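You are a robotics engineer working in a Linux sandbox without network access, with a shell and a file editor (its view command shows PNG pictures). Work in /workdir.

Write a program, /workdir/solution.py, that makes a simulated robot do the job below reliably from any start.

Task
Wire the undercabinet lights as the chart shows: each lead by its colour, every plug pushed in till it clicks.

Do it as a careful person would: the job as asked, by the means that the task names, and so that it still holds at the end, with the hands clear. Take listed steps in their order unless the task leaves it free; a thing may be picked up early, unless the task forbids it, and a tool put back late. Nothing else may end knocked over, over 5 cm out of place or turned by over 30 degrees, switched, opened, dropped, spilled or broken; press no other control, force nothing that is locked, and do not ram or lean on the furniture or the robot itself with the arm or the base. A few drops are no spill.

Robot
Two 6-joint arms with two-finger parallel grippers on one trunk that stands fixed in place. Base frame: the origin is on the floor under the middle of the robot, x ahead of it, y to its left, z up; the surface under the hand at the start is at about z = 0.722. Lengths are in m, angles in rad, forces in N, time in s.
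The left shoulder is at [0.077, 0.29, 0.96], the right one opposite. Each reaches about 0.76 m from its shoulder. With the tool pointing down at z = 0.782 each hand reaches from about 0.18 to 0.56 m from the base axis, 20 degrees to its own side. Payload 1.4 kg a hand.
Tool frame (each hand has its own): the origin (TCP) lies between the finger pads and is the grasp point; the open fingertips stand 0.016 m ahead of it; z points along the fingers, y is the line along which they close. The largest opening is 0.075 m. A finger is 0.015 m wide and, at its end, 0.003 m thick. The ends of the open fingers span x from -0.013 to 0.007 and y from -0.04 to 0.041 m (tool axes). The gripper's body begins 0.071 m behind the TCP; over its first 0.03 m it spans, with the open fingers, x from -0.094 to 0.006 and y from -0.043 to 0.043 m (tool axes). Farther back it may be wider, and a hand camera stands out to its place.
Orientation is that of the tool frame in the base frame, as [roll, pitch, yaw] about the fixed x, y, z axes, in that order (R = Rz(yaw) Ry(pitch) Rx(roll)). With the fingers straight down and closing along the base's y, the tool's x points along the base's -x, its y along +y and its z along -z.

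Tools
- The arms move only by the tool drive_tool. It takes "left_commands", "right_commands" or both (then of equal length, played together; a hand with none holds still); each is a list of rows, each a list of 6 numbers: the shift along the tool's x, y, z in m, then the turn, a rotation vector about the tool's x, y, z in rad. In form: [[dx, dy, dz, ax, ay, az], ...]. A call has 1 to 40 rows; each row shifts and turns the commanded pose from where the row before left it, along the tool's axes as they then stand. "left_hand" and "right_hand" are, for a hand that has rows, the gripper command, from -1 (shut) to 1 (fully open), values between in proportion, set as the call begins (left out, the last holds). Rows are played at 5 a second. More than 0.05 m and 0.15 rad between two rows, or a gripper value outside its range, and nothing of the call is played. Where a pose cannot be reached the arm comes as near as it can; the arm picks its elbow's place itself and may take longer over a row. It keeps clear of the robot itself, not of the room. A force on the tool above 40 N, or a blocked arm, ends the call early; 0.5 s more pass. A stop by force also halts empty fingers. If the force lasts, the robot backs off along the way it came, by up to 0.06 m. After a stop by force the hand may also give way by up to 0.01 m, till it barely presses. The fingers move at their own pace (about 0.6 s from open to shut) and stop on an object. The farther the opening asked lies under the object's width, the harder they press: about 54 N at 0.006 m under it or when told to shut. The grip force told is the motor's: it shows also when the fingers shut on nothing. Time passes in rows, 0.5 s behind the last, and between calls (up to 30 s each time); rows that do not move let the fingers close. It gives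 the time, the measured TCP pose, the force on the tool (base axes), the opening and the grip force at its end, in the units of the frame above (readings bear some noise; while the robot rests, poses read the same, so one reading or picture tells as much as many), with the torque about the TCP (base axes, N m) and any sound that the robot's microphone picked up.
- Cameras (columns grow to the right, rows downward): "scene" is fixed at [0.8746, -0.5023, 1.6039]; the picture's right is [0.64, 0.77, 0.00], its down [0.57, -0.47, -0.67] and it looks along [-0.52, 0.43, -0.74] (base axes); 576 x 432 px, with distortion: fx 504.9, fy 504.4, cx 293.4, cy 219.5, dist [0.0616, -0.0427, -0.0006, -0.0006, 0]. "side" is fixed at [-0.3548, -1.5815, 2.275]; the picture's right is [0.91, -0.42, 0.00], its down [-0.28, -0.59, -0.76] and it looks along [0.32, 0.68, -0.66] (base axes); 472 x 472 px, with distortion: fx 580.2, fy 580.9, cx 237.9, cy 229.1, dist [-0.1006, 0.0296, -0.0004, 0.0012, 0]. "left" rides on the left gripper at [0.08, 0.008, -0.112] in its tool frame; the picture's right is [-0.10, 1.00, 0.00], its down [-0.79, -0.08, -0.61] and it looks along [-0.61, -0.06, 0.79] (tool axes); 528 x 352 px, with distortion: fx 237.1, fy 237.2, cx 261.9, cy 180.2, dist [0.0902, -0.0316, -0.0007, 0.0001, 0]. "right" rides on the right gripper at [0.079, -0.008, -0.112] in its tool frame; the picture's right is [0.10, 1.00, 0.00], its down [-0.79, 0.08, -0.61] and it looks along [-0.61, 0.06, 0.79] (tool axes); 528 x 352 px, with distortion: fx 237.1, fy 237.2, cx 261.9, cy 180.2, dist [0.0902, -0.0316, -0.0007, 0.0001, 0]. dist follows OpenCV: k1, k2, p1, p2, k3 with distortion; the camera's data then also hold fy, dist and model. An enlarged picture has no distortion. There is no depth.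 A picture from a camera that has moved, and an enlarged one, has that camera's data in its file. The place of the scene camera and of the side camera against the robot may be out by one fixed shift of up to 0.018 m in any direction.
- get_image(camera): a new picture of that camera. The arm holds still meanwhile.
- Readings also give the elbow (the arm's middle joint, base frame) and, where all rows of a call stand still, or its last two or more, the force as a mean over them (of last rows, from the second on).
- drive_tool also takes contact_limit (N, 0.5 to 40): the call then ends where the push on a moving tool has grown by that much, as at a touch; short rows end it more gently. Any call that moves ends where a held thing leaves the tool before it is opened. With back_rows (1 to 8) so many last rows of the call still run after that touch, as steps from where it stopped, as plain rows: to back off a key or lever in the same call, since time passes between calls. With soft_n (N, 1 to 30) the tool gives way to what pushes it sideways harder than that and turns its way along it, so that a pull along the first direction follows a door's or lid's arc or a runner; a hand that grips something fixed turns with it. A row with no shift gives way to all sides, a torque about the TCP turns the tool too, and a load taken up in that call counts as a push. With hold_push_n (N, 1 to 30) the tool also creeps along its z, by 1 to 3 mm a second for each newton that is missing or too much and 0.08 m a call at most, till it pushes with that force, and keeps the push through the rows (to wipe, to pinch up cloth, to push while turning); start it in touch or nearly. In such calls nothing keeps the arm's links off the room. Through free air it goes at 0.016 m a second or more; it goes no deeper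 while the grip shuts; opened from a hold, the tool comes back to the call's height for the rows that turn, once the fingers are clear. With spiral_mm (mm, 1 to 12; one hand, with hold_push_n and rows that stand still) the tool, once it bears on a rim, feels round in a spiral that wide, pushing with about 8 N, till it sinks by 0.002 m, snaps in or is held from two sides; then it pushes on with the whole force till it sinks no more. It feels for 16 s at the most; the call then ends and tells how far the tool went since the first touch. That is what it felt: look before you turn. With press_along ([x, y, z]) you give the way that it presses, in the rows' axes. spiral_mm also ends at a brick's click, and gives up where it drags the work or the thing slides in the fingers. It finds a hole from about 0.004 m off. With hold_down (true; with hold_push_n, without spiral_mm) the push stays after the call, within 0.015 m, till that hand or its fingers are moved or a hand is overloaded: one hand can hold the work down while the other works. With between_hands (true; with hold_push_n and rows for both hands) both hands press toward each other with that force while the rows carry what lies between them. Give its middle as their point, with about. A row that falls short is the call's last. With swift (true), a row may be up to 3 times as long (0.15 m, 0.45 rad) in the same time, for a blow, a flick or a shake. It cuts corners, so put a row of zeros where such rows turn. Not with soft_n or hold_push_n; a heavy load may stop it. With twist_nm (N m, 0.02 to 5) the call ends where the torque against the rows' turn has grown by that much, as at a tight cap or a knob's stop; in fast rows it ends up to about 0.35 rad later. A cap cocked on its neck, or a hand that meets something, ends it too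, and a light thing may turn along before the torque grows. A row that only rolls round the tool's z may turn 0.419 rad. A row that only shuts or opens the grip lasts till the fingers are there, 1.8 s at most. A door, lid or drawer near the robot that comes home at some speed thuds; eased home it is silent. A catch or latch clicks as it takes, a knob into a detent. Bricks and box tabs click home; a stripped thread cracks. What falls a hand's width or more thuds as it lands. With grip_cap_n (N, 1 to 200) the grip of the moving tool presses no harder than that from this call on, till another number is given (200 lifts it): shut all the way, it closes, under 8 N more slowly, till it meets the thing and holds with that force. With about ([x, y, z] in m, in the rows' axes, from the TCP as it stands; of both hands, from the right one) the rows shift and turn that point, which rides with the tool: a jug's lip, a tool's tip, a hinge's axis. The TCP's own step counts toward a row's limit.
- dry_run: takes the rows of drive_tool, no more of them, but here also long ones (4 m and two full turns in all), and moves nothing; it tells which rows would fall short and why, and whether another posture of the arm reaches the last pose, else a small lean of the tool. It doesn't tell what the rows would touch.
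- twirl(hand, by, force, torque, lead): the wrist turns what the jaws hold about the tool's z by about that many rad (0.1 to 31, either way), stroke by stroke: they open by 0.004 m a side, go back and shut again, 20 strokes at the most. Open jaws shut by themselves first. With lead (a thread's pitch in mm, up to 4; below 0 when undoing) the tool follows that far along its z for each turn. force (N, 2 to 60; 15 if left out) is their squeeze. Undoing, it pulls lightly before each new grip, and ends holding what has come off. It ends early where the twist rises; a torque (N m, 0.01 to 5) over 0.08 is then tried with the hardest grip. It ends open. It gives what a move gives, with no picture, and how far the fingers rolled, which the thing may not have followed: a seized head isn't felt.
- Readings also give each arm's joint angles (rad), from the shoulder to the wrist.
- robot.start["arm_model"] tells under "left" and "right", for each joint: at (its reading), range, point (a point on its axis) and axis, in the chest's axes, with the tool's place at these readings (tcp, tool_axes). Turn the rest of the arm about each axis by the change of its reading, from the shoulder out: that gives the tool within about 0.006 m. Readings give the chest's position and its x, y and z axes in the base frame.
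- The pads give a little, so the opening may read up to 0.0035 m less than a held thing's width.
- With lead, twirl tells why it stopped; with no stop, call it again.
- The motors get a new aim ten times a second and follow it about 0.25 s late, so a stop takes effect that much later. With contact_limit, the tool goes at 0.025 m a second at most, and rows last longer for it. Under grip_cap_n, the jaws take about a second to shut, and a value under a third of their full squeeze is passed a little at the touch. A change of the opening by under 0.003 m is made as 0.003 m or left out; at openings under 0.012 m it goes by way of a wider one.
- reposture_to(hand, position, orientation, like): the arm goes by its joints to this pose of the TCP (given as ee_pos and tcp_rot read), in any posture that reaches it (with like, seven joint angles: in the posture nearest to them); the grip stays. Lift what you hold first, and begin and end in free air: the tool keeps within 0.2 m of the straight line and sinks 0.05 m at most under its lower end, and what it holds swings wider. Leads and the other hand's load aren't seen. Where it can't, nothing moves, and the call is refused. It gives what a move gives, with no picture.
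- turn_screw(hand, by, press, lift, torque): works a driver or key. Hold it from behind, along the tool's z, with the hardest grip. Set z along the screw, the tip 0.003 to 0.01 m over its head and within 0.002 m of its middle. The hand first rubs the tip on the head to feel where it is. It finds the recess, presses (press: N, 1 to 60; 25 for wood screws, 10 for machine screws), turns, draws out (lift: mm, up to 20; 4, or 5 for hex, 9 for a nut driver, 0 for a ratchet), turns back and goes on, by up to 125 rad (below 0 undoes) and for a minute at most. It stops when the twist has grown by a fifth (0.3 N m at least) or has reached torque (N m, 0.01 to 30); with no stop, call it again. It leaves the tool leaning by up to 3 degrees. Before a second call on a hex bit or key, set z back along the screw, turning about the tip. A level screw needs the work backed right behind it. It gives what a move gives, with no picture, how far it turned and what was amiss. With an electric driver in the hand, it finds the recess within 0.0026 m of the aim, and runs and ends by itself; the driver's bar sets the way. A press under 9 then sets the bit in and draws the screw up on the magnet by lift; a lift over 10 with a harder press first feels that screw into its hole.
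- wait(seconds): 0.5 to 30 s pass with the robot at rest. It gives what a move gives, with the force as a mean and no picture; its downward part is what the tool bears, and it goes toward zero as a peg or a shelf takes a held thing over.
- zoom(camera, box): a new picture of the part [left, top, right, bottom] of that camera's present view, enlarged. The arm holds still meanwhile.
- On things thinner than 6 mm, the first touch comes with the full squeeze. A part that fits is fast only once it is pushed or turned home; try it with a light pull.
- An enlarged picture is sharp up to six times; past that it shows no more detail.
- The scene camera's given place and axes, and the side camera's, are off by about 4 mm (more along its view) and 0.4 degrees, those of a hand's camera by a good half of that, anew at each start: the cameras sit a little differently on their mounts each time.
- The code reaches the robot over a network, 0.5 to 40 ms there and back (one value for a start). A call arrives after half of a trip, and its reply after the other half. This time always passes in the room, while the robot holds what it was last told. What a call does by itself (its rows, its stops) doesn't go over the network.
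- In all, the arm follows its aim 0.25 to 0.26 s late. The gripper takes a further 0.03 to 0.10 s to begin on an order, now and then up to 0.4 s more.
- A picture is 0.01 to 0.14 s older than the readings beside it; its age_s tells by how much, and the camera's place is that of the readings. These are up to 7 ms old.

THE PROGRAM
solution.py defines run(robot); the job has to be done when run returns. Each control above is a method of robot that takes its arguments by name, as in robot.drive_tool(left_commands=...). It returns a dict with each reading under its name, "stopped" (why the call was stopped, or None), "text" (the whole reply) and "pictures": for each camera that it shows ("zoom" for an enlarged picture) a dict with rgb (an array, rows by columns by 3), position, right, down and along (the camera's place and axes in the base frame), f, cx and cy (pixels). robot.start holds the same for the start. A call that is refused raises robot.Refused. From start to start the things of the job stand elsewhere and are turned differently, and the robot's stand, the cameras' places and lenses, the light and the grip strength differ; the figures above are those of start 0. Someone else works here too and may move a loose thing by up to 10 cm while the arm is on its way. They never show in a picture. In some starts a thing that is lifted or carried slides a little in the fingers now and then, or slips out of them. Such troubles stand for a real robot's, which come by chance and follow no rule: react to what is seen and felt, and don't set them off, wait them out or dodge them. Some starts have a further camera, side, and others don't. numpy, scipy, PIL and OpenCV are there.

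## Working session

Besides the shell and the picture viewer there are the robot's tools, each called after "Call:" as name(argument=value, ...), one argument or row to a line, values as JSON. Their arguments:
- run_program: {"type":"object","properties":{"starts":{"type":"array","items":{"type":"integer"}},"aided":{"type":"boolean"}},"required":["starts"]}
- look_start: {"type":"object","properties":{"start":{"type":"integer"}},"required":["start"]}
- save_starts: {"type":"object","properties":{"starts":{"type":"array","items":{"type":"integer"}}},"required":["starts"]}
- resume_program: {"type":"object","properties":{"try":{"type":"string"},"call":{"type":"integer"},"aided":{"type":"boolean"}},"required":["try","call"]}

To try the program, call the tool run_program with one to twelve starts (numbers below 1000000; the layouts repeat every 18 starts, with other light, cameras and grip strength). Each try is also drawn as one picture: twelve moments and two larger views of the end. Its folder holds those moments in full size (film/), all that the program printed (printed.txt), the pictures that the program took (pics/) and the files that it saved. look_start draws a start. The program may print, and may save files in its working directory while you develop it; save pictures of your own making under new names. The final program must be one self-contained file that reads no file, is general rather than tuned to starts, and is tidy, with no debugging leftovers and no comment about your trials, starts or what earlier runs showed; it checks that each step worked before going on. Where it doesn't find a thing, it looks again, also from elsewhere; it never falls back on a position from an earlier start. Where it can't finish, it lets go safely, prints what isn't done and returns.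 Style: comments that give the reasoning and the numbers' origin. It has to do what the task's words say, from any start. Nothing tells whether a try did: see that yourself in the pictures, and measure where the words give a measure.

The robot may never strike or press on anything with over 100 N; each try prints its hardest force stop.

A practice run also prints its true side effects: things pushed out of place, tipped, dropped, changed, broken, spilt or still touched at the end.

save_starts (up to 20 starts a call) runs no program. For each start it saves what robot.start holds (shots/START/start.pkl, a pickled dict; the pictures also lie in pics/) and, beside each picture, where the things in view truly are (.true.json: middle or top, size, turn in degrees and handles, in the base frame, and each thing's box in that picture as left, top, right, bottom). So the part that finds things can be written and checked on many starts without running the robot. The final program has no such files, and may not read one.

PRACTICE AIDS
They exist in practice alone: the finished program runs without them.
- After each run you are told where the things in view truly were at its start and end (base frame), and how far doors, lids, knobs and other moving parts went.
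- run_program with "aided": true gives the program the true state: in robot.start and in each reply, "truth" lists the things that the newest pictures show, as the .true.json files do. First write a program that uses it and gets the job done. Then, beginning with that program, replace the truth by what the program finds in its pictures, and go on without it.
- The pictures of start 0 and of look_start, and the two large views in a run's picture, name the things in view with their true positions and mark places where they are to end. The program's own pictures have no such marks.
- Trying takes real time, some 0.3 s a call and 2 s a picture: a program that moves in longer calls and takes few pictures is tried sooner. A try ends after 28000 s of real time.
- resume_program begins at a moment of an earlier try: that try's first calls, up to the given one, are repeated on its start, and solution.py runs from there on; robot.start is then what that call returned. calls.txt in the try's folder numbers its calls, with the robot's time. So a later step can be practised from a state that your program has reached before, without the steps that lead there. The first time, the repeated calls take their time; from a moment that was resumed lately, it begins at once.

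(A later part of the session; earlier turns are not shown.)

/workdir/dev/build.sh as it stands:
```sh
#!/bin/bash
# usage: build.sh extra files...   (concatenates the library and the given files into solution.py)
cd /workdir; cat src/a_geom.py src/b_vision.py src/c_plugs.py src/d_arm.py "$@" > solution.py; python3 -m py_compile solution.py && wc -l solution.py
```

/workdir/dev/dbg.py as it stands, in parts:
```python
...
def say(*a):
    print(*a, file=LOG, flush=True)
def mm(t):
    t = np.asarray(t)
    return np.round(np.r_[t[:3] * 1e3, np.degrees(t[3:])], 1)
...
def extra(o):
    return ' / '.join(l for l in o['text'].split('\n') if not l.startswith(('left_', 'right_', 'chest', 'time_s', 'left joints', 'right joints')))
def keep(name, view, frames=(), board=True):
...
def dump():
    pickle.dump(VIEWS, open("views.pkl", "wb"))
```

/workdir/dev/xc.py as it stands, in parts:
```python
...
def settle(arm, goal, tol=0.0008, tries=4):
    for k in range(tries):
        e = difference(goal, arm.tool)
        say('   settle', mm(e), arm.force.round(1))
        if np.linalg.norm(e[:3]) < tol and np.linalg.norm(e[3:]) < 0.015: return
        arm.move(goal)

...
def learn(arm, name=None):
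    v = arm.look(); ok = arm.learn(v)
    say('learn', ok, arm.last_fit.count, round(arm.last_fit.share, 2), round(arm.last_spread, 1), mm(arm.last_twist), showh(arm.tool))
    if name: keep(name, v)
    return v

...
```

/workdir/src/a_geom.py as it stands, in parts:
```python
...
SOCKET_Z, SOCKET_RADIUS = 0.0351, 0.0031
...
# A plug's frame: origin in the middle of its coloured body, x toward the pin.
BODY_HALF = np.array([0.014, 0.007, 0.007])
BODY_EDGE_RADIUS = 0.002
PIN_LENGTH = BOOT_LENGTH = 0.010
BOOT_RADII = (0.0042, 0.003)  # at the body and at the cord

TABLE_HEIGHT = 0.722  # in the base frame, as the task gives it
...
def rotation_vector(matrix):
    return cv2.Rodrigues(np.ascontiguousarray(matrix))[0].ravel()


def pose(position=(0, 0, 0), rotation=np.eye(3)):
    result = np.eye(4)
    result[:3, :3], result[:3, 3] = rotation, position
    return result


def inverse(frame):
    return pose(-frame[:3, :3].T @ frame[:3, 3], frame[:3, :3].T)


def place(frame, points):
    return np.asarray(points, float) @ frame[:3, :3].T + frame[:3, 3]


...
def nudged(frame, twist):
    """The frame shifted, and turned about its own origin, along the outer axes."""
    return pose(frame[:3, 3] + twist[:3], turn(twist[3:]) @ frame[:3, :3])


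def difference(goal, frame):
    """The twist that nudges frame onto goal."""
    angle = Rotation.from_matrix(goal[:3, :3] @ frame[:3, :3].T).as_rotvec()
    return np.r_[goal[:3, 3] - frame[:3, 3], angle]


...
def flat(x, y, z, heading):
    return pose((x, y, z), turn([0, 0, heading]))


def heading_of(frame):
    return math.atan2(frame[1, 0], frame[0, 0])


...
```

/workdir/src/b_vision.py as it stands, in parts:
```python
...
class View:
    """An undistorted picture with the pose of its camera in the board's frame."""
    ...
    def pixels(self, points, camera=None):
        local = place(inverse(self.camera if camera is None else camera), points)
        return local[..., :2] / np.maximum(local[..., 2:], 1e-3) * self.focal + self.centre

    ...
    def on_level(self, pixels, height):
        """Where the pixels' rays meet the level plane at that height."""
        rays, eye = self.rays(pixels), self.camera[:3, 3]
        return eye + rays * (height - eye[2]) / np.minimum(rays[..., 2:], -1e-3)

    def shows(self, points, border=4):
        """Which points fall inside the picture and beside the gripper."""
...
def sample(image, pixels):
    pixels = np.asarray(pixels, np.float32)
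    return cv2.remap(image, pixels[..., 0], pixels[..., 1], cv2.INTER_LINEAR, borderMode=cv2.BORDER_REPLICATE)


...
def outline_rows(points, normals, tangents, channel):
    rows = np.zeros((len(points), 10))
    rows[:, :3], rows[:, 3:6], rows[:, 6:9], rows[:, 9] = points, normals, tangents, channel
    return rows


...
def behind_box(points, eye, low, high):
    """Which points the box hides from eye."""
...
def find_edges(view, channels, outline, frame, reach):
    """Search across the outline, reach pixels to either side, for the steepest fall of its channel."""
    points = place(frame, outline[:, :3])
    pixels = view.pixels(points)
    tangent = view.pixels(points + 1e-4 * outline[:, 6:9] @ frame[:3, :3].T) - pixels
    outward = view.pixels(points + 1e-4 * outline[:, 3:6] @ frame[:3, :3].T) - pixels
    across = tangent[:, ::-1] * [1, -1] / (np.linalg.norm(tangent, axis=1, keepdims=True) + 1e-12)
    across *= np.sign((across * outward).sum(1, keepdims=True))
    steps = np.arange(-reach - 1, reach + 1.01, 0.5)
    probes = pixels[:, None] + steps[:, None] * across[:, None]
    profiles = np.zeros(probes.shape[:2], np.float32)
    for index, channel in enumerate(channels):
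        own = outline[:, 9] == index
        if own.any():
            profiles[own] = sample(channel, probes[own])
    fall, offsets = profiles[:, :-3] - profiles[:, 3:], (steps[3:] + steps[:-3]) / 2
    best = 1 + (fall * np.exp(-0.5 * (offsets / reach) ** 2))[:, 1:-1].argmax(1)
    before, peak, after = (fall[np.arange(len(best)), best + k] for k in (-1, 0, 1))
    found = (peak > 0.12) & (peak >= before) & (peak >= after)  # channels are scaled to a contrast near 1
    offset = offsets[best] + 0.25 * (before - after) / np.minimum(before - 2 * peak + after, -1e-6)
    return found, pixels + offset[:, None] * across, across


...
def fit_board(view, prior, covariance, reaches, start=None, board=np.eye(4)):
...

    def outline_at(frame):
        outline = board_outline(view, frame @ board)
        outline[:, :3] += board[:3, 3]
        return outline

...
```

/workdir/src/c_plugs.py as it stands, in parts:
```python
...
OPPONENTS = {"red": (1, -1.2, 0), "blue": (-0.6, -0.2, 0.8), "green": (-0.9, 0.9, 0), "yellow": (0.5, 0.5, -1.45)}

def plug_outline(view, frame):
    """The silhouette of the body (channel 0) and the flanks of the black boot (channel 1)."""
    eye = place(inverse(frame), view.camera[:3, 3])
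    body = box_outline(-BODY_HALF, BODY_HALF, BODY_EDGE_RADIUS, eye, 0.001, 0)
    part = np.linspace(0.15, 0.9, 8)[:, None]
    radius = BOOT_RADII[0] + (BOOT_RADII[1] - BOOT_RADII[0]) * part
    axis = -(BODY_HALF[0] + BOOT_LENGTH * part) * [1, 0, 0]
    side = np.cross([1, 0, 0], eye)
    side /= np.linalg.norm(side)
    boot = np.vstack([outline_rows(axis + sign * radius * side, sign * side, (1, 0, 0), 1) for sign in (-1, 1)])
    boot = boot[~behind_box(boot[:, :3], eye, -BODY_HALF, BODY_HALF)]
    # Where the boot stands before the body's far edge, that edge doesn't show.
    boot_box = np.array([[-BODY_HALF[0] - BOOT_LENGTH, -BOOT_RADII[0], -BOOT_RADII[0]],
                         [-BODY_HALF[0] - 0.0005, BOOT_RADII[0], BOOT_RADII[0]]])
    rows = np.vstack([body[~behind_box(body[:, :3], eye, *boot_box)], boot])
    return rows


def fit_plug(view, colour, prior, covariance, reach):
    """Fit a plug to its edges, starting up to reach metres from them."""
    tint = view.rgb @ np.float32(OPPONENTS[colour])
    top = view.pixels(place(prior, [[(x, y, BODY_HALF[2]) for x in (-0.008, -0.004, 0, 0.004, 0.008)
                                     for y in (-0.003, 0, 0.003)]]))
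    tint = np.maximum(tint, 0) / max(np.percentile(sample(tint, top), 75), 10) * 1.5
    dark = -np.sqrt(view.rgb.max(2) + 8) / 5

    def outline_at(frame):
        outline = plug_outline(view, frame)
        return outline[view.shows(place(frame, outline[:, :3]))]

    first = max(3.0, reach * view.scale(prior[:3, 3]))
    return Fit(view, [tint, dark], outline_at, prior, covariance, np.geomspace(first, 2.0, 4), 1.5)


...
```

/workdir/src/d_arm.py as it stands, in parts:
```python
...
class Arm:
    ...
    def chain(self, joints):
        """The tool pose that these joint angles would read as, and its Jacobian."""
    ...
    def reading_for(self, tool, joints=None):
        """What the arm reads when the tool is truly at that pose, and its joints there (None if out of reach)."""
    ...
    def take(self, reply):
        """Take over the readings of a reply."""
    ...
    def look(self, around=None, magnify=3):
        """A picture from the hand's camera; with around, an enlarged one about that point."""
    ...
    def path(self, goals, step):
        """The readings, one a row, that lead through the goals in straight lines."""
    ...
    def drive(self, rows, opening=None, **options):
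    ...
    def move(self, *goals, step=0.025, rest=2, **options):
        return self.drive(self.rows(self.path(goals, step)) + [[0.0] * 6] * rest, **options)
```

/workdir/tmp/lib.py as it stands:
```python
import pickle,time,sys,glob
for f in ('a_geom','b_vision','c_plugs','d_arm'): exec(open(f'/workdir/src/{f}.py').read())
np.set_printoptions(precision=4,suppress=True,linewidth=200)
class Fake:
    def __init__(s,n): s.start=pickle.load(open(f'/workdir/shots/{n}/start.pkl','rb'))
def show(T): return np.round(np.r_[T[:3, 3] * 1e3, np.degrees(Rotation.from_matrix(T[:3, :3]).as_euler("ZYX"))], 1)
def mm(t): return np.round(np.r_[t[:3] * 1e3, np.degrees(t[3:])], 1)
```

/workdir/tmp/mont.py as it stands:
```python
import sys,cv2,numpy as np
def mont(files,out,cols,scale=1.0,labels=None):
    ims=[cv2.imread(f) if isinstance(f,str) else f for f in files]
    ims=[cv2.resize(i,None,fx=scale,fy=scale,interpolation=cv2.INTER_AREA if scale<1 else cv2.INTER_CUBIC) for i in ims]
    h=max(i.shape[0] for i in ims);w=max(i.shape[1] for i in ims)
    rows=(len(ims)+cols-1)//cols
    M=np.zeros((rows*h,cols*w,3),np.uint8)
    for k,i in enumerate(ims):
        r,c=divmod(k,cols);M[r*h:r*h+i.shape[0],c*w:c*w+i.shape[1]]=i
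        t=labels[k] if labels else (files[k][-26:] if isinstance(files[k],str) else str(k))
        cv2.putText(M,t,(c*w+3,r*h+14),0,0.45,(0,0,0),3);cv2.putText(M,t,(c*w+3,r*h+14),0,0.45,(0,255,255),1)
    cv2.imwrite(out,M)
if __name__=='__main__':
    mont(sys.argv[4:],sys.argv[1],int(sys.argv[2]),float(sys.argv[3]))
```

```bash
cd /workdir && cat > tmp/t5.py <<'E'
exec(open('tmp/lib.py').read())
from scipy.optimize import least_squares
def load(run,idx):
    V=pickle.load(open(f'runs/{run}/views.pkl','rb'));out=[]
    for i in idx:
        d=V[i];v=View(d['picture'],d['camera']);v.hidden=d['hidden'];out.append((v,d['frames'][0],'yellow' if 'yellow' in d['name'] else 'green'))
    return out
VS=load('009_start0',range(5))+load('008_start0',(3,4,5,6,9,10))
def chans(v,f,c):
    tint=np.maximum(v.rgb@np.float32(OPPONENTS[c]),0);tint/=sample(tint,v.pixels(place(f,[[(0,0,0.007)]])))[0,0]/1.5
    return [tint,-np.sqrt(v.rgb.max(2)+8)/5]
def setp(x):
    global BODY_HALF,BODY_EDGE_RADIUS,BOOT_RADII
    BODY_HALF=x[:3]*1e-3;BODY_EDGE_RADIUS=x[3]*1e-3;BOOT_RADII=tuple(x[4:6]*1e-3)
x=np.r_[13.7,6.7,6.7,2,4.2,3.,np.zeros(3*len(VS))]
fr=lambda x,i:flat(*(VS[i][1][:2,3]+x[6+3*i:8+3*i]*1e-3),0.007,heading_of(VS[i][1])+x[8+3*i]*0.01)
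_bo=box_outline
def box_outline(lo,hi,r,eye,step,ch): return _bo(lo,hi,r,eye,step,ch)
for reach in (8,5,3,3):
    setp(x);E=[]
    for i,(v,f,c) in enumerate(VS):
        o=plug_outline(v,fr(x,i));o=o[v.shows(place(fr(x,i),o[:,:3]))]
        ok,e,n=find_edges(v,chans(v,fr(x,i),c),o,fr(x,i),reach);o=o[ok]
        core=o[:,:3]-BODY_EDGE_RADIUS*o[:,3:6]
        E.append((o,core/(BODY_HALF-BODY_EDGE_RADIUS),(-o[:,0]-BODY_HALF[0])/BOOT_LENGTH,e[ok],n[ok]))
    def res(x,sh=False):
        out=[]
        for i,(o,u,t,e,n) in enumerate(E):
            body=u*(x[:3]-x[3])*1e-3+x[3]*1e-3*o[:,3:6]
            boot=-(x[0]*1e-3+t[:,None]*BOOT_LENGTH)*[1,0,0]+((x[4]+(x[5]-x[4])*t)*1e-3)[:,None]*o[:,3:6]
            r=((VS[i][0].pixels(place(fr(x,i),np.where(o[:,9:]==0,body,boot)))-e)*n).sum(1);out.append(r)
            if sh: print(i,len(r),np.round([np.median(r[o[:,9]==0]),np.median(np.abs(r))],2))
        return np.concatenate(out)
    x=least_squares(res,x,loss='cauchy',f_scale=0.5).x;print(x[:6])
res(x,True)
setp(x)
for v,f,c in VS+load('008_start0',(0,1,2)):
    fit=fit_plug(v,c,flat(*f[:2,3],0.007,heading_of(f)) if f[2,3]>0.006 else f,np.diag([0.005,0.005,0.005,0.03,0.03,0.15])**2,0.003);print(c,show(fit.frame),fit.count,round(fit.share,2))
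E
python3 tmp/t5.py
```

```text
[13.8712  6.9054  4.3413  2.2793  4.2882  2.8097]
[14.0194  6.9489  3.4957  2.456   4.2536  2.7832]
[13.9826  6.9414  3.6817  2.394   4.2123  2.7366]
[14.0162  6.9475  3.57    2.4263  4.2227  2.7403]
0 80 [0.12 0.13]
1 83 [0.02 0.12]
2 78 [0.27 0.26]
3 62 [-0.    0.11]
4 60 [-0.04  0.14]
5 83 [-0.09  0.12]
6 43 [-0.07  0.14]
7 41 [0.   0.12]
8 82 [-0.18  0.16]
9 76 [0.2  0.24]
10 65 [-0.11  0.15]
green [-168.9 -259.5    6.2 -158.    -0.1    0.2] 81 0.96
green [-169.1 -259.2    6.8 -158.1    0.    -0.1] 81 0.96
green [-109.8  -98.7    5.1  123.9   -0.     0.1] 79 0.94
green [-113.   -93.7    7.4  123.3   -0.1    0.1] 60 0.8
green [-113.2  -92.7    7.6  123.4   -0.1   -0.1] 59 0.79
green [-169.  -260.2    7.6 -158.3    0.2   -0.5] 81 0.96
green [-170.7 -255.3    4.7 -165.     0.6   -0.6] 22 0.27
green [-167.1 -263.2    3.7 -152.2    0.5    1.4] 17 0.21
green [-169.  -259.8    7.7 -157.9   -0.     0.2] 84 1.0
green [-120.7 -152.6    6.1  142.8    0.     0. ] 74 0.88
green [-127.9 -147.     7.9  142.4   -0.    -0.1] 58 0.77
yellow [-191.3 -410.3    7.9  161.    -0.2   -1.3] 81 0.96
yellow [-194.  -403.2    5.1  154.4   -0.4   -0.3] 17 0.22
yellow [-210.5 -449.6   16.   161.4   -0.1   -0.2] 51 0.64
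```

```bash
cd /workdir && python3 - <<'E'
s=open('src/b_vision.py').read()
s=s.replace('''    return found, pixels + offset[:, None] * across, across
''','''    edges = pixels + offset[:, None] * across
    # The true edge lies where the colour is halfway between that on its two sides.
    steps = np.linspace(-2, 2, 9)
    colours = sample(view.rgb, edges[:, None] + steps[:, None] * across[:, None])
    contrast = colours[:, :1] - colours[:, -1:]
    inside = ((colours - colours[:, -1:]) * contrast).sum(2) / ((contrast ** 2).sum(2) + 1e-6)
    offset = np.clip((inside[:, 1:] + inside[:, :-1]).sum(1) / 4 - 2, -1, 1)
    return found, edges + offset[:, None] * across, across
''')
open('src/b_vision.py','w').write(s)
s=open('src/c_plugs.py').read()
i=s.index('    tint = view.rgb @');j=s.index('    def outline_at')
s=s[:i]+'''    tint = np.maximum(view.rgb @ np.float32(OPPONENTS[colour]), 0) / (view.rgb.max(2) + 15) * 3
    dark = -np.sqrt(view.rgb.max(2) + 8) / 5

'''+s[j:]
open('src/c_plugs.py','w').write(s)
s=open('tmp/t5.py').read()
s=s.replace("tint/=sample(tint,v.pixels(place(f,[[(0,0,0.007)]])))[0,0]/1.5","tint*=3/(v.rgb.max(2)+15)").replace('13.7,6.7,6.7,2,4.2,3.','14,7,7,2.4,4.2,2.8')
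open('tmp/t5.py','w').write(s)
E
python3 tmp/t5.py
```

```text
[13.9695  6.9503  4.4614  2.2735  4.2612  2.7719]
[14.1068  6.9926  3.6369  2.4191  4.2651  2.8175]
[14.1271  7.003   3.5573  2.413   4.2249  2.7827]
[14.1246  7.0033  3.5192  2.4109  4.2201  2.77  ]
0 83 [0.15 0.15]
1 83 [0.13 0.15]
2 76 [0.27 0.27]
3 67 [-0.14  0.22]
4 61 [-0.31  0.32]
5 82 [-0.12  0.17]
6 39 [-0.02  0.1 ]
7 42 [-0.02  0.15]
8 83 [-0.07  0.12]
9 75 [0.26 0.26]
10 59 [-0.27  0.32]
green [-168.9 -259.5    6.2 -158.    -0.    -0.1] 80 0.95
green [-169.  -259.1    6.5 -158.1    0.    -0. ] 81 0.96
green [-109.8  -98.6    5.5  123.9    0.     0.1] 72 0.86
green [-112.5  -94.4    8.2  123.1   -0.2    0.1] 51 0.68
green [-112.5  -93.8    8.6  123.2   -0.2   -0.1] 47 0.63
green [-168.9 -260.2    7.6 -158.3    0.2   -0.5] 82 0.98
green [-170.8 -256.3    6.  -165.3    0.6   -0.6] 19 0.23
green [-168.  -262.8    5.  -152.5    0.6    1.3] 15 0.18
green [-168.9 -259.7    7.1 -157.9    0.1    0. ] 80 0.95
green [-120.6 -152.6    5.7  142.8    0.1    0.1] 74 0.88
green [-127.  -147.7    8.8  143.    -0.1   -0.1] 55 0.73
yellow [-191.4 -410.4    9.5  160.9   -0.2   -1.4] 63 0.75
yellow [-194.8 -408.6    6.1  166.9    0.2   -0.3] 22 0.26
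yellow [-211.1 -449.7   17.   161.7    0.2   -0.1] 40 0.5
```

```bash
cd /workdir && cat > tmp/t6.py <<'E'
exec(open('tmp/lib.py').read())
sys.path.insert(0,'tmp');from mont import mont
def vis(v,f,s=4,half=70):
    c=v.pixels(f[:3,3]);x0,y0=(c-half).astype(int);x0=max(x0,0);y0=max(y0,0)
    im=cv2.resize(v.rgb[y0:y0+2*half,x0:x0+2*half,::-1].astype(np.uint8),None,fx=s,fy=s,interpolation=cv2.INTER_CUBIC)
    for q in v.pixels(place(f,plug_outline(v,f)[:,:3])): cv2.circle(im,tuple(np.round((q-[x0,y0]+.5)*s-.5).astype(int).tolist()),1,(255,0,255),-1)
    return im
if __name__=='__main__':
  ims=[]
  for run,idx in (('009_start0',(1,3)),('008_start0',(4,5))):
    V=pickle.load(open(f'runs/{run}/views.pkl','rb'))
    for i in idx:
        d=V[i];v=View(d['picture'],d['camera']);v.hidden=d['hidden'];ims.append(vis(v,d['frames'][0],3,80))
  mont(ims,'tmp/m1.png',4)
E
python3 tmp/t6.py
```

```text
(no output)
```

View /workdir/tmp/m1.png

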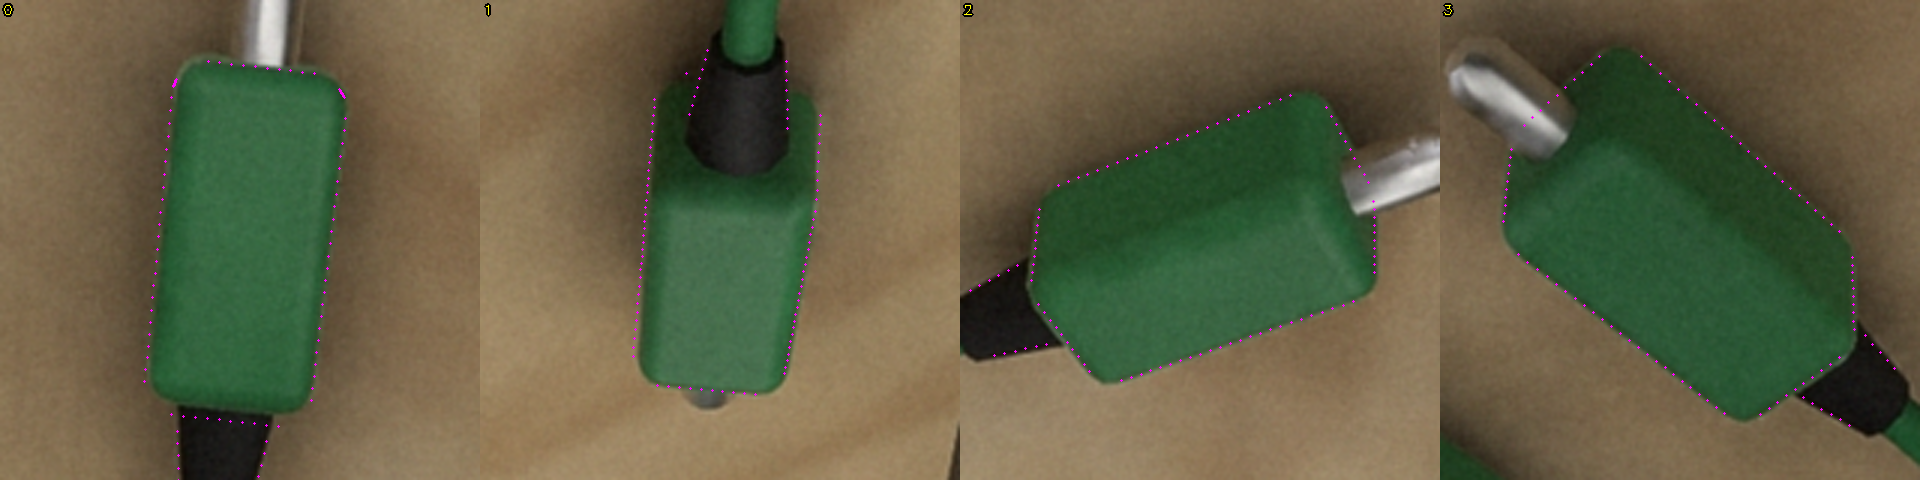

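```bash
cd /workdir && python3 - <<'E'
s=open('src/c_plugs.py').read()
i=s.index('def plug_outline');j=s.index('def fit_plug')
s=s[:i]+'''def plug_outline(view, frame):
    """The silhouette of the body (channel 0) and the flanks of the black boot (channel 1)."""
    eye = place(inverse(frame), view.camera[:3, 3])
    body = box_outline(-BODY_HALF, BODY_HALF, BODY_EDGE_RADIUS, eye, 0.0007, 0)
    # Pin, boot and cord hide a strip of the end that faces the camera.
    for end, radius in ((1, PIN_RADIUS), (-1, BOOT_RADII[0])):
        if end * eye[0] > BODY_HALF[0]:
            corners = np.array([[end * BODY_HALF[0], -radius, -radius], [end * 0.04, radius, radius]])
            body = body[~behind_box(body[:, :3], eye, corners.min(0), corners.max(0))]
    part = np.linspace(0.15, 0.9, 8)[:, None]
    radius = BOOT_RADII[0] + (BOOT_RADII[1] - BOOT_RADII[0]) * part
    axis = -(BODY_HALF[0] + BOOT_LENGTH * part) * [1, 0, 0]
    side = np.cross([1, 0, 0], eye)
    side /= np.linalg.norm(side)
    boot = np.vstack([outline_rows(axis + sign * radius * side, sign * side, (1, 0, 0), 1) for sign in (-1, 1)])
    return np.vstack([body, boot[~behind_box(boot[:, :3], eye, -BODY_HALF, BODY_HALF)]])


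'''+s[j:]
open('src/c_plugs.py','w').write(s)
s=open('src/a_geom.py').read()
s=s.replace("PIN_LENGTH = BOOT_LENGTH = 0.010\n","PIN_LENGTH = BOOT_LENGTH = 0.010\nPIN_RADIUS = 0.0028\n")
open('src/a_geom.py','w').write(s)
s=open('tmp/t5.py').read()
s=s.replace("BODY_HALF=x[:3]*1e-3","BODY_HALF=x[[0,1,1]]*1e-3").replace("u*(x[:3]-x[3])","u*(x[[0,1,1]]-x[3])").replace('14,7,7,2.4,4.2,2.8','13.6,6.8,7,2.4,4.2,2.8')
s=s.replace("VS=load('009_start0',range(5))+load('008_start0',(3,4,5,6,9,10))","VS=load('009_start0',range(5))+load('008_start0',(3,4,5,6,9,10))\ndef lift(v,f): return flat(*v.on_level(v.pixels(f[:3,3]),0.007),heading_of(f))\nVS=[(v,lift(v,f),c) for v,f,c in VS]")
s=s.replace("flat(*f[:2,3],0.007,heading_of(f)) if f[2,3]>0.006 else f","lift(v,f)")
open('tmp/t5.py','w').write(s)
E
python3 tmp/t5.py
```

```text
[13.8355  6.8494 25.8881  2.4249  4.3301  2.8782]
[  13.8708    6.854  -930.7639    2.4495    4.3635    2.883 ]
[   13.8961     6.8602 -9309.0084     2.4777     4.3703     2.8762]
[     13.8979       6.8622 -167562.4107       2.4886       4.3649       2.8778]
0 113 [0.02 0.11]
1 110 [0.08 0.1 ]
2 102 [0.32 0.31]
3 109 [-0.02  0.17]
4 109 [-0.09  0.25]
5 117 [-0.17  0.18]
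6 108 [-0.16  0.17]
7 98 [0.15 0.19]
8 108 [-0.24  0.24]
9 91 [0.13 0.19]
10 106 [0.06 0.22]
green [-169.5 -259.8    6.8 -157.8    0.1    0. ] 109 0.92
green [-169.4 -259.4    6.6 -157.9    0.    -0. ] 109 0.92
green [-110.1  -97.9    5.7  123.6   -0.2    1.1] 104 0.88
green [-110.9  -96.6    7.   123.1    0.1   -0.1] 108 0.93
green [-111.2  -95.7    7.1  123.4    0.1   -0.4] 98 0.84
green [-169.2 -260.4    7.7 -158.1    0.3   -0. ] 110 0.92
green [-171.6 -260.6    7.6 -157.8   -0.3    0.1] 97 0.87
green [-171.6 -261.3    6.4 -158.2   -0.5   -0.3] 94 0.85
green [-169.5 -260.2    8.1 -157.7    0.     0.2] 108 0.92
green [-121.1 -152.3    3.8  142.4    0.1    1.7] 99 0.85
green [-125.9 -148.6    6.7  142.6   -0.    -0.2] 96 0.83
yellow [-191.6 -410.4    8.6  161.2   -0.4   -0.6] 87 0.73
yellow [-194.5 -410.1    9.7  161.2   -0.2    0.1] 69 0.66
yellow [-207.8 -449.6   10.2  161.6   -0.2    0.6] 73 0.7
```

```bash
cd /workdir && python3 - <<'E'
s=open('src/a_geom.py').read()
s=s.replace("BODY_HALF = np.array([0.014, 0.007, 0.007])\nBODY_EDGE_RADIUS = 0.002","BODY_HALF = np.array([0.0139, 0.00686, 0.00686])\nBODY_EDGE_RADIUS = 0.0025").replace("(0.0042, 0.003)","(0.00436, 0.00288)")
open('src/a_geom.py','w').write(s)
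E
cat > dev/xr.py <<'E'

STIFFNESS = np.array([330, 330, 330, 13, 12.5, 12.5])
class Wrap:
    def __init__(s, robot, n):
        s.r = robot; s.start = dict(pickle.load(open('/workdir/shots/%d/start.pkl' % n, 'rb')))
    def __getattr__(s, k): return getattr(s.r, k)
def restore(robot, run, n=0, side='right'):
    st = pickle.load(open('/workdir/runs/%s/state.pkl' % run, 'rb'))
    R = Arm(Wrap(robot, n), side, st['board'])
    R.take(robot.wait(seconds=0.5)); R.errors, R.doubt, R.mount = st['errors'], st['doubt'], st['mount']; R.take(R.reply)
    return R, st
def in_hand(R, c, held, name='held'):
    v = R.look(place(R.tool, held[:3, 3]))
    prior = R.tool @ held
    fit = fit_plug(v, c, prior, np.diag([0.0015, 0.0015, 0.0015, 0.02, 0.05, 0.02]) ** 2, 0.003)
    say('inhand', mm(difference(fit.frame, prior)), fit.count, round(fit.share, 2), mm(np.sqrt(np.diag(fit.covariance))))
    keep(name, v, [fit.frame])
    return inverse(R.tool) @ fit.frame
def push(R, held, y, dy=0, dz=0, top=30):
    goal = lambda x: flat(x, y + dy, SOCKET_Z + dz, 0) @ inverse(held)
    x = (R.tool @ held)[0, 3]
    while x < -0.0225:
        R.move(goal(x + 0.002), rest=1); x0, x = x, (R.tool @ held)[0, 3]
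        say('adv', show(R.tool @ held), R.force.round(1), extra(R.reply))
        if x - x0 < 0.0007: break
    cmd = R.read.copy(); F = 0
    def command(x, F):
        reading, q = R.reading_for(goal(x), R.joints)
        T0, J = R.chain(q)
        lever = place(goal(x), held[:3, 3]) - goal(x)[:3, 3]
        w = np.r_[F, 0, 0, np.cross(lever, [F, 0, 0])]
        return nudged(reading, difference(R.chain(q + J.T @ w / STIFFNESS)[0], T0))
    def go(new, n):
        nonlocal cmd
        d = difference(new, cmd); seq = [nudged(cmd, d * k / n) for k in range(n + 1)]
        steps = [inverse(a) @ b for a, b in zip(seq, seq[1:])]
        R.drive([[*map(float, s[:3, 3]), *map(float, rotation_vector(s[:3, :3]))] for s in steps] + [[0.0] * 6]); cmd = new
    while F < top:
        F += 2
        go(command(x + 0.0005, F), 2); x = (R.tool @ held)[0, 3]
        say('push', F, show(R.tool @ held), R.force.round(1), extra(R.reply))
        if 'click' in R.reply['text'] or R.reply['stopped']: break
    learn(R, 'pushed'); h2 = in_hand(R, 'green', held); say(show(R.tool @ held), show(R.tool @ h2)); x = (R.tool @ held)[0, 3]
    for f in (F * 2 / 3, F / 3, 0):
        go(command(x, f), 3); x = (R.tool @ held)[0, 3]
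        say('relax', show(R.tool @ held), R.force.round(1), extra(R.reply))
    R.drive([[0.0] * 6] * 4, opening=0.03); say('opened', show(R.tool @ held), R.force.round(1), extra(R.reply))
    R.move(R.tool @ pose((0, 0, -0.04)))
    learn(R)
    p = flat(-0.014, y, SOCKET_Z, 0)
    v = R.look(p[:3, 3]); fit = fit_plug(v, 'green', p, np.diag([0.005, 0.001, 0.001, 0.02, 0.1, 0.05]) ** 2, 0.006); keep('done', v, [fit.frame], True)
    say('done', show(fit.frame), fit.share)
E
cat > dev/x4.py <<'E'

def run(robot):
  try:
    R, st = restore(robot, '009_start0')
    learn(R); held = in_hand(R, 'green', st['held']); say(show(R.tool @ held))
    settle(R, flat(-0.028, -0.069, SOCKET_Z, 0) @ inverse(held), 0.0006)
    learn(R); held = in_hand(R, 'green', held); say(show(R.tool @ held))
    push(R, held, -0.069)
  finally:
    dump()
E
dev/build.sh dev/dbg.py dev/xc.py dev/xr.py dev/x4.py
```

```text
884 solution.py
```

Call:
resume_program(
  try="009_start0",
  call=88,
  aided=true,
)

```text
start 0: the program ran to its end; ended at 141 s after 31 calls; force stops 0; side effects: none; picture: runs/010_start0/film.png
truly, at the start (base frame, m): red lead middle [0.502, 0.394, 0.725]; red plug middle [0.41, 0.488, 0.729], turned -126.0 degrees; red plug middle [0.385, 0.454, 0.729], turned -126.0 degrees; blue lead middle [0.363, 0.403, 0.73]; blue plug middle [0.234, 0.381, 0.729], turned -70.0 degrees; blue plug middle [0.248, 0.341, 0.729], turned -70.0 degrees; green lead middle [0.39, -0.284, 0.725]; green plug middle [0.258, -0.258, 0.729], turned -68.0 degrees; green plug middle [0.274, -0.297, 0.729], turned -68.0 degrees; yellow lead middle [0.353, -0.467, 0.725]; yellow plug middle [0.237, -0.405, 0.729], turned -109.0 degrees; yellow plug middle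 [0.223, -0.445, 0.729], turned -109.0 degrees
truly, at the end (base frame, m): red lead middle [0.502, 0.394, 0.725]; red plug middle [0.41, 0.488, 0.729], turned -126.0 degrees; red plug middle [0.385, 0.454, 0.729], turned -126.0 degrees; blue lead middle [0.363, 0.403, 0.73]; blue plug middle [0.234, 0.381, 0.729], turned -70.0 degrees; blue plug middle [0.248, 0.341, 0.729], turned -70.0 degrees; green lead middle [0.286, -0.217, 0.725]; green plug middle [0.231, -0.088, 0.731], turned 167.0 degrees; green plug middle [0.179, -0.293, 0.729], turned -35.0 degrees; yellow lead middle [0.353, -0.467, 0.725]; yellow plug middle [0.237, -0.405, 0.729], turned -109.0 degrees; yellow plug middle [0.223, -0.445, 0.729], turned -109.0 degrees
```

```bash
cd /workdir/runs/010_start0 && cat log.txt | cut -c1-200; ls *.jpg | tr '\n' ' '; python3 ../../tmp/mont.py ../../tmp/m1.png 2 0.9 v001*.jpg v002*.jpg v003*.jpg v004*.jpg
```

```text
learn True 285 0.85 1.0 [-0.   0.1  0.1 -0.  -0.   0. ] [-38.4 -70.1  46.    0.1  26.1  -0.1]
inhand [ 0.2 -0.5  0.4  0.2 -0.8  0.2] 59 0.51 [1.  0.1 0.5 0.9 2.2 0.4]
[-27.7 -69.7  35.    0.2  -1.    0.2]
   settle [-0.1  0.8  0.3 -0.2  1.  -0.2] [-3.4 -3.7  1.2]
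   settle [-1.   0.1 -0.2  0.2  0.  -0.2] [-3.7 -1.7  1.1]
   settle [-0.6 -0.1 -0.3  0.3  0.  -0.2] [-1.  -0.4  1.5]
   settle [ 2.2  1.5  1.6  0.2 -0.6 -0.2] [-0.7  1.2 -1.9]
learn True 289 0.85 1.4 [ 0.  -1.  -0.4 -0.1  0.  -0.1] [-40.5 -69.8  45.1   0.   24.6  -0.5]
inhand [-0.3 -0.1  0.2  0.2  0.  -0.3] 57 0.49 [1.  0.1 0.6 0.9 2.1 0.5]
[-30.5 -69.5  34.   -0.1   0.5   0.1]
adv [-30.6 -69.3  34.3  -0.1   0.3   0.2] [ 3.7  3.8 -2.8] 
push 2 [-23.7 -67.3  37.2  -0.4  -1.2   0.3] [ 3.8  3.  -1.7] 
push 4 [-21.4 -68.8  37.6  -0.8  -0.6   0.2] [-10.6  -4.7   1.8] 
push 6 [-20.1 -68.9  37.4  -0.7  -0.1  -0.1] [-13.1  -4.2   1. ] 
push 8 [-17.2 -69.1  37.   -0.7  -0.3   0. ] [-14.   -5.5  -1.5] 
push 10 [-15.  -69.4  36.9  -0.6  -0.2   0.2] [-17.2  -5.    1.9] 
push 12 [-12.6 -69.4  37.2  -0.7  -0.2   0.1] [-15.2  -2.7   0.8] 
push 14 [ -9.4 -69.5  37.6  -0.7  -0.5   0.2] [-17.   -1.   -1.8] heard: snap
push 16 [ -8.4 -69.4  37.9  -0.5  -0.1   0.1] [-25.9  -5.    0.6] 
push 18 [ -7.9 -69.2  38.1  -0.5   0.1   0.3] [-27.7  -4.8   0. ] 
push 20 [ -7.8 -69.1  38.2  -0.6   0.2   0.1] [-22.1  -0.7   2.7] 
push 22 [ -6.9 -69.2  38.4  -0.7   0.1   0.2] [-31.7  -5.5   1.1] 
push 24 [-12.5 -69.9  36.8  -0.1   1.2  -0.4] [-4.7 -0.5 -1.2] stops so far: 1 / stopped in row 3 (right hand): the arm was blocked; the commanded pose is now the measured one
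learn True 297 0.9 2.1 [-2.2  1.1 -0.4 -0.1  0.   0.3] [-24.6 -68.9  47.6   0.4  23.8  -1.1]
inhand [-0.3  0.1 -0.5 -0.1 -0.2  0.2] 55 0.47 [1.  0.1 0.5 1.  2.  0.4]
[-14.7 -68.8  36.4   0.2   1.3  -0.5] [-15.1 -68.6  35.8   0.5   1.1  -0.6]
relax [-21.1 -67.5  35.8   1.    1.2   0.6] [ 13.    3.5 -10.6] stops so far: 1
relax [-91.4 -89.9  31.6   2.9  15.8  -3.2] [ 4.8  3.3 -3.6] heard: pop / stops so far: 1
relax [-191.3 -108.2   63.5    5.6   24.3   -4.8] [ 3.4  2.8 -2.8] stops so far: 1
opened [-191.8 -108.7   63.2    5.3   24.5   -4.9] [ 2.6  2.3 -2.6] stops so far: 1
learn True 177 0.9 3.7 [ 1.2 -0.  -0.6 -0.1 -0.  -0.2] [-197.  -106.7  114.6    7.6    0.6   -5. ]
done [-14.  -69.   35.1   0.    0.    0. ] 0.0
v000_held.jpg v001_held.jpg v002_pushed.jpg v003_held.jpg v004_done.jpg 
```

View /workdir/tmp/m1.png

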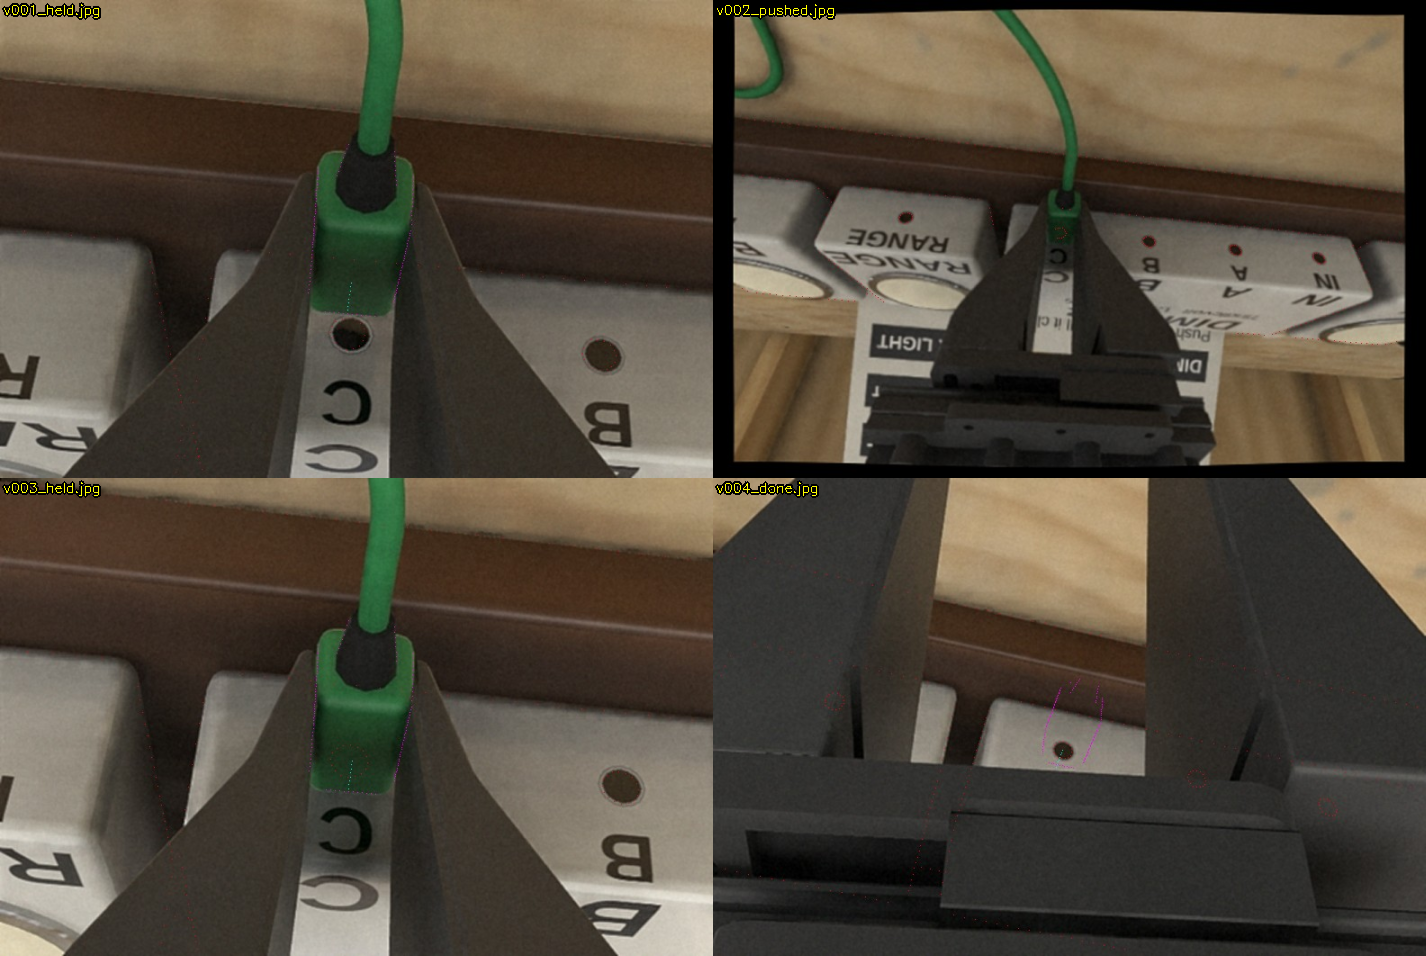

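```bash
cd /workdir && cat > dev/x5.py <<'E'

class Pusher:
    def __init__(s, R, held, y, z):
        s.R, s.held, s.y, s.z = R, held, y, z; s.cmd = R.read.copy()
    def to(s, x, F, n=2):
        R = s.R; g = flat(x, s.y, s.z, 0) @ inverse(s.held)
        reading, q = R.reading_for(g, R.joints); T0, J = R.chain(q)
        w = np.r_[F, 0, 0, np.cross(place(g, s.held[:3, 3]) - g[:3, 3], [F, 0, 0])]
        s.dq = J.T @ w / STIFFNESS
        new = nudged(reading, difference(R.chain(q + s.dq)[0], T0))
        d = difference(new, s.cmd); seq = [nudged(s.cmd, d * k / n) for k in range(n + 1)]
        steps = [inverse(a) @ b for a, b in zip(seq, seq[1:])]
        R.drive([[*map(float, t[:3, 3]), *map(float, rotation_vector(t[:3, :3]))] for t in steps] + [[0.0] * 6]); s.cmd = new
        if R.reply['stopped']: s.cmd = R.read.copy()
        return (R.tool @ s.held)[0, 3]

def attempt(R, held, dy, dz, top=8):
    y, z = -0.069 + dy, SOCKET_Z + dz
    goal = lambda x: flat(x, y, z, 0) @ inverse(held)
    R.move(goal(-0.046)); learn(R); held = in_hand(R, 'green', held)
    tr = []
    for x in (-0.040, -0.035, -0.031, -0.028, -0.0255):
        R.move(goal(x), rest=1); tr.append(mm(difference(R.tool, goal(x)))[:3])
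    say('ATTEMPT', dy, dz, *tr)
    R.move(goal(-0.0215), rest=1); x = (R.tool @ held)[0, 3]
    P = Pusher(R, held, y, z); tr = [show(R.tool @ held)[:3]]
    for F in range(2, top + 1, 2):
        x = P.to(x + 0.0005, F); tr.append(show(R.tool @ held)[:3])
    say('   ', *tr, R.force.round(1), extra(R.reply))
    return P, x, held

def run(robot):
  try:
    R, st = restore(robot, '009_start0')
    learn(R); held = in_hand(R, 'green', st['held'])
    for dy, dz in ((0, 0.0035), (0, -0.0015), (0.0025, 0.001), (-0.0025, 0.001), (0, 0.005), (0, -0.003), (0.004, 0.001)):
        P, x, held = attempt(R, held, dy, dz)
        e, d = R.errors, R.doubt
        R.doubt = R.doubt.copy(); R.doubt[21:24, 21:24] += np.eye(3) * 0.003 ** 2
        learn(R); h2 = in_hand(R, 'green', held); say('   true', show(R.tool @ h2))
        R.errors, R.doubt = e, d; R.take(R.reply)
        P.to(x - 0.002, 0, 4); P.to(-0.035, 0, 4); P.to(-0.04, 0, 2)
    P, x, held = attempt(R, held, 0, 0.001, 20)
    for F in (21, 22):
        x = P.to(x, F); say(F, show(R.tool @ held), R.force.round(1), np.degrees(P.dq).round(1), mm(difference(P.cmd, R.read)), extra(R.reply))
    R.drive([[0.0] * 6] * 10, hold_push_n=30, press_along=list(map(float, P.cmd[:3, :3].T @ [1, 0, 0])))
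    say('hold', show(R.tool @ held), R.force.round(1), extra(R.reply))
    R.take(robot.wait(seconds=1)); say('after', show(R.tool @ held), R.force.round(1), extra(R.reply))
    R.drive([[0.0] * 6] * 4, opening=0.03); say('opened', show(R.tool @ held), R.force.round(1), extra(R.reply))
  finally:
    dump()
E
dev/build.sh dev/dbg.py dev/xc.py dev/xr.py dev/x5.py
```

```text
925 solution.py
```

Call:
resume_program(
  try="009_start0",
  call=88,
)

```text
start 0: the program ran to its end; ended at 252 s after 153 calls; force stops 0; side effects: none; picture: runs/011_start0/film.png
truly, at the start (base frame, m): red lead middle [0.502, 0.394, 0.725]; red plug middle [0.41, 0.488, 0.729], turned -126.0 degrees; red plug middle [0.385, 0.454, 0.729], turned -126.0 degrees; blue lead middle [0.363, 0.403, 0.73]; blue plug middle [0.234, 0.381, 0.729], turned -70.0 degrees; blue plug middle [0.248, 0.341, 0.729], turned -70.0 degrees; green lead middle [0.39, -0.284, 0.725]; green plug middle [0.258, -0.258, 0.729], turned -68.0 degrees; green plug middle [0.274, -0.297, 0.729], turned -68.0 degrees; yellow lead middle [0.353, -0.467, 0.725]; yellow plug middle [0.237, -0.405, 0.729], turned -109.0 degrees; yellow plug middle [0.223, -0.445, 0.729], turned -109.0 degrees
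truly, at the end (base frame, m): red lead middle [0.502, 0.394, 0.725]; red plug middle [0.41, 0.488, 0.729], turned -126.0 degrees; red plug middle [0.385, 0.454, 0.729], turned -126.0 degrees; blue lead middle [0.363, 0.403, 0.73]; blue plug middle [0.234, 0.381, 0.729], turned -70.0 degrees; blue plug middle [0.248, 0.341, 0.729], turned -70.0 degrees; green lead middle [0.326, -0.185, 0.731]; green plug middle [0.412, -0.066, 0.759], turned 90.0 degrees; green plug middle [0.189, -0.286, 0.729], turned -39.0 degrees; yellow lead middle [0.353, -0.467, 0.725]; yellow plug middle [0.237, -0.405, 0.729], turned -109.0 degrees; yellow plug middle [0.223, -0.445, 0.729], turned -109.0 degrees; wiring chart middle [0.743, -0.064, 0.855], turned -91.0 degrees
```

```bash
cd /workdir/runs/011_start0 && grep -v -e '^learn' -e '^inhand' log.txt | cut -c1-330
```

```text
ATTEMPT 0 0.0035 [-2.6 -0.5 -0.4] [1.1 1.1 3.4] [-0.5  1.1 -0.3] [-0.2 -0.3  0.8] [ 0.9 -0.2 -0. ]
    [-23.5 -69.4  37.6] [-22.2 -69.3  38.2] [-21.4 -69.2  38.6] [-20.9 -69.2  38.5] [-19.5 -69.3  37.8] [-10.1  -1.9   0.5] 
   true [-23.1 -68.2  36.7  -0.   -0.    0.1]
ATTEMPT 0 -0.0015 [2.4 1.6 3.6] [1.9 0.3 0.6] [ 0.1 -0.1  0.2] [-0.7 -0.7 -0.6] [-0.1 -0.5 -0.4]
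    [-23.2 -68.5  34.1] [-22.8 -69.2  33.2] [-22.  -69.   33.5] [-21.6 -68.7  33.6] [-20.6 -69.1  33.8] [-15.7  -5.    2.3] 
   true [-24.7 -67.7  33.6   0.7   0.1  -0.4]
ATTEMPT 0.0025 0.001 [2.1 1.3 3.3] [ 1.3 -1.6 -0.4] [1.6 1.  1.3] [-1.6  0.9 -0.4] [-0.3 -0.5 -0.5]
    [-23.5 -66.7  35.2] [-22.9 -67.   34.6] [-22.2 -67.   34.6] [-21.3 -66.7  35.1] [-20.6 -66.9  36.2] [-14.1  -4.7  -2. ] 
   true [-24.7 -66.   35.1   0.5  -0.2  -0.4]
ATTEMPT -0.0025 0.001 [3.2 1.  4.5] [ 0.1  0.5 -0.4] [ 0.7 -0.1  0.2] [ 0.6  0.7 -0.2] [-2.   0.5 -0.3]
    [-22.7 -72.1  36. ] [-21.3 -71.6  36.2] [-18.8 -70.6  36.4] [-17.3 -70.7  36.7] [-16.  -70.6  36.7] [-15.4  -2.5   2.8] 
   true [-20.1 -68.8  36.3   1.7  -0.5   0. ]
ATTEMPT 0 0.005 [-5.7 -1.2  1.4] [1.4 0.3 1.6] [-0.3  0.8  0.4] [0.1 0.2 0.2] [ 0.9  0.5 -0.1]
    [-22.9 -68.   40.5] [-22.4 -68.1  40.3] [-21.6 -68.4  40.1] [-20.8 -68.   39.8] [-20.1 -67.9  40.3] [-16.1  -5.6   2.9] 
   true [-24.7 -66.4  39.5   0.9   0.2  -0.3]
ATTEMPT 0 -0.003 [4.4 2.2 2.9] [ 1.2  0.2 -0.2] [-1.2 -1.2 -0.8] [-0.2 -0.1  0.6] [0.  1.6 0.4]
    [-23.4 -69.   32.6] [-22.8 -69.4  31.7] [-22.  -69.2  30.8] [-21.3 -69.1  30.9] [-20.5 -69.2  31.4] [-8.2  2.4  2.4] 
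   true [-24.4 -67.6  30.6   1.   -0.1  -0.2]
ATTEMPT 0.004 0.001 [2.9 3.8 4.1] [-0.5  0.2 -0.6] [ 1.3 -0.5 -0. ] [ 0.9 -0.6  0.5] [ 0.1 -1.  -0. ]
    [-23.1 -65.1  35.7] [-22.3 -65.7  34.8] [-21.7 -65.4  34.6] [-21.2 -65.4  35.3] [-20.4 -65.   36. ] [-12.4  -4.9  -0.6] 
   true [-24.2 -63.8  35.    0.7  -0.8  -0.3]
ATTEMPT 0 0.001 [3.2 1.9 3.8] [ 0.1  0.2 -0.4] [ 0.1 -1.1  1. ] [ 0.7  0.9 -0.6] [-2.5 -0.8 -1.4]
    [-22.5 -69.   36.5] [-21.8 -69.   35.7] [-20.8 -69.   35.5] [-19.8 -69.1  36.1] [-18.9 -69.5  36.4] [-15.7 -69.7  37.3] [-13.7 -69.2  37.2] [-13.1 -69.6  37.6] [-12.7 -69.5  37.7] [-11.7 -69.6  37.8] [-10.7 -69.4  38.1] [-32.1  -7.    4.3] 
21 [-10.4 -69.2  38.3  -0.1  -0.2   0.1] [-32.   -6.2   4.4] [ -0.8  -0.6  -1.2 -19.6   9.6  -0.1] [ 91.9  20.6  32.2   4.5 -22.5  -4.4] 
22 [-10.1 -69.5  38.1  -0.1  -0.2   0.1] [-33.6  -5.6   4.2] [ -0.9  -0.6  -1.3 -20.5  10.1  -0.1] [ 96.   21.5  34.8   4.7 -23.5  -4.7] 
hold [-15.7 -70.3  37.6   0.7   2.3  -0.7] [-0.9  2.1  1.8] stops so far: 1 / stopped in row 4 (right hand): the arm was blocked; the commanded pose is now the measured one
after [-16.7 -70.4  37.7   0.7   2.5  -0.7] [-2.1  1.8  1.1] stops so far: 1
opened [-12.2 -69.1  37.6   0.6   1.4  -0.1] [ 3.8  1.6 -1.2] stops so far: 1
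```

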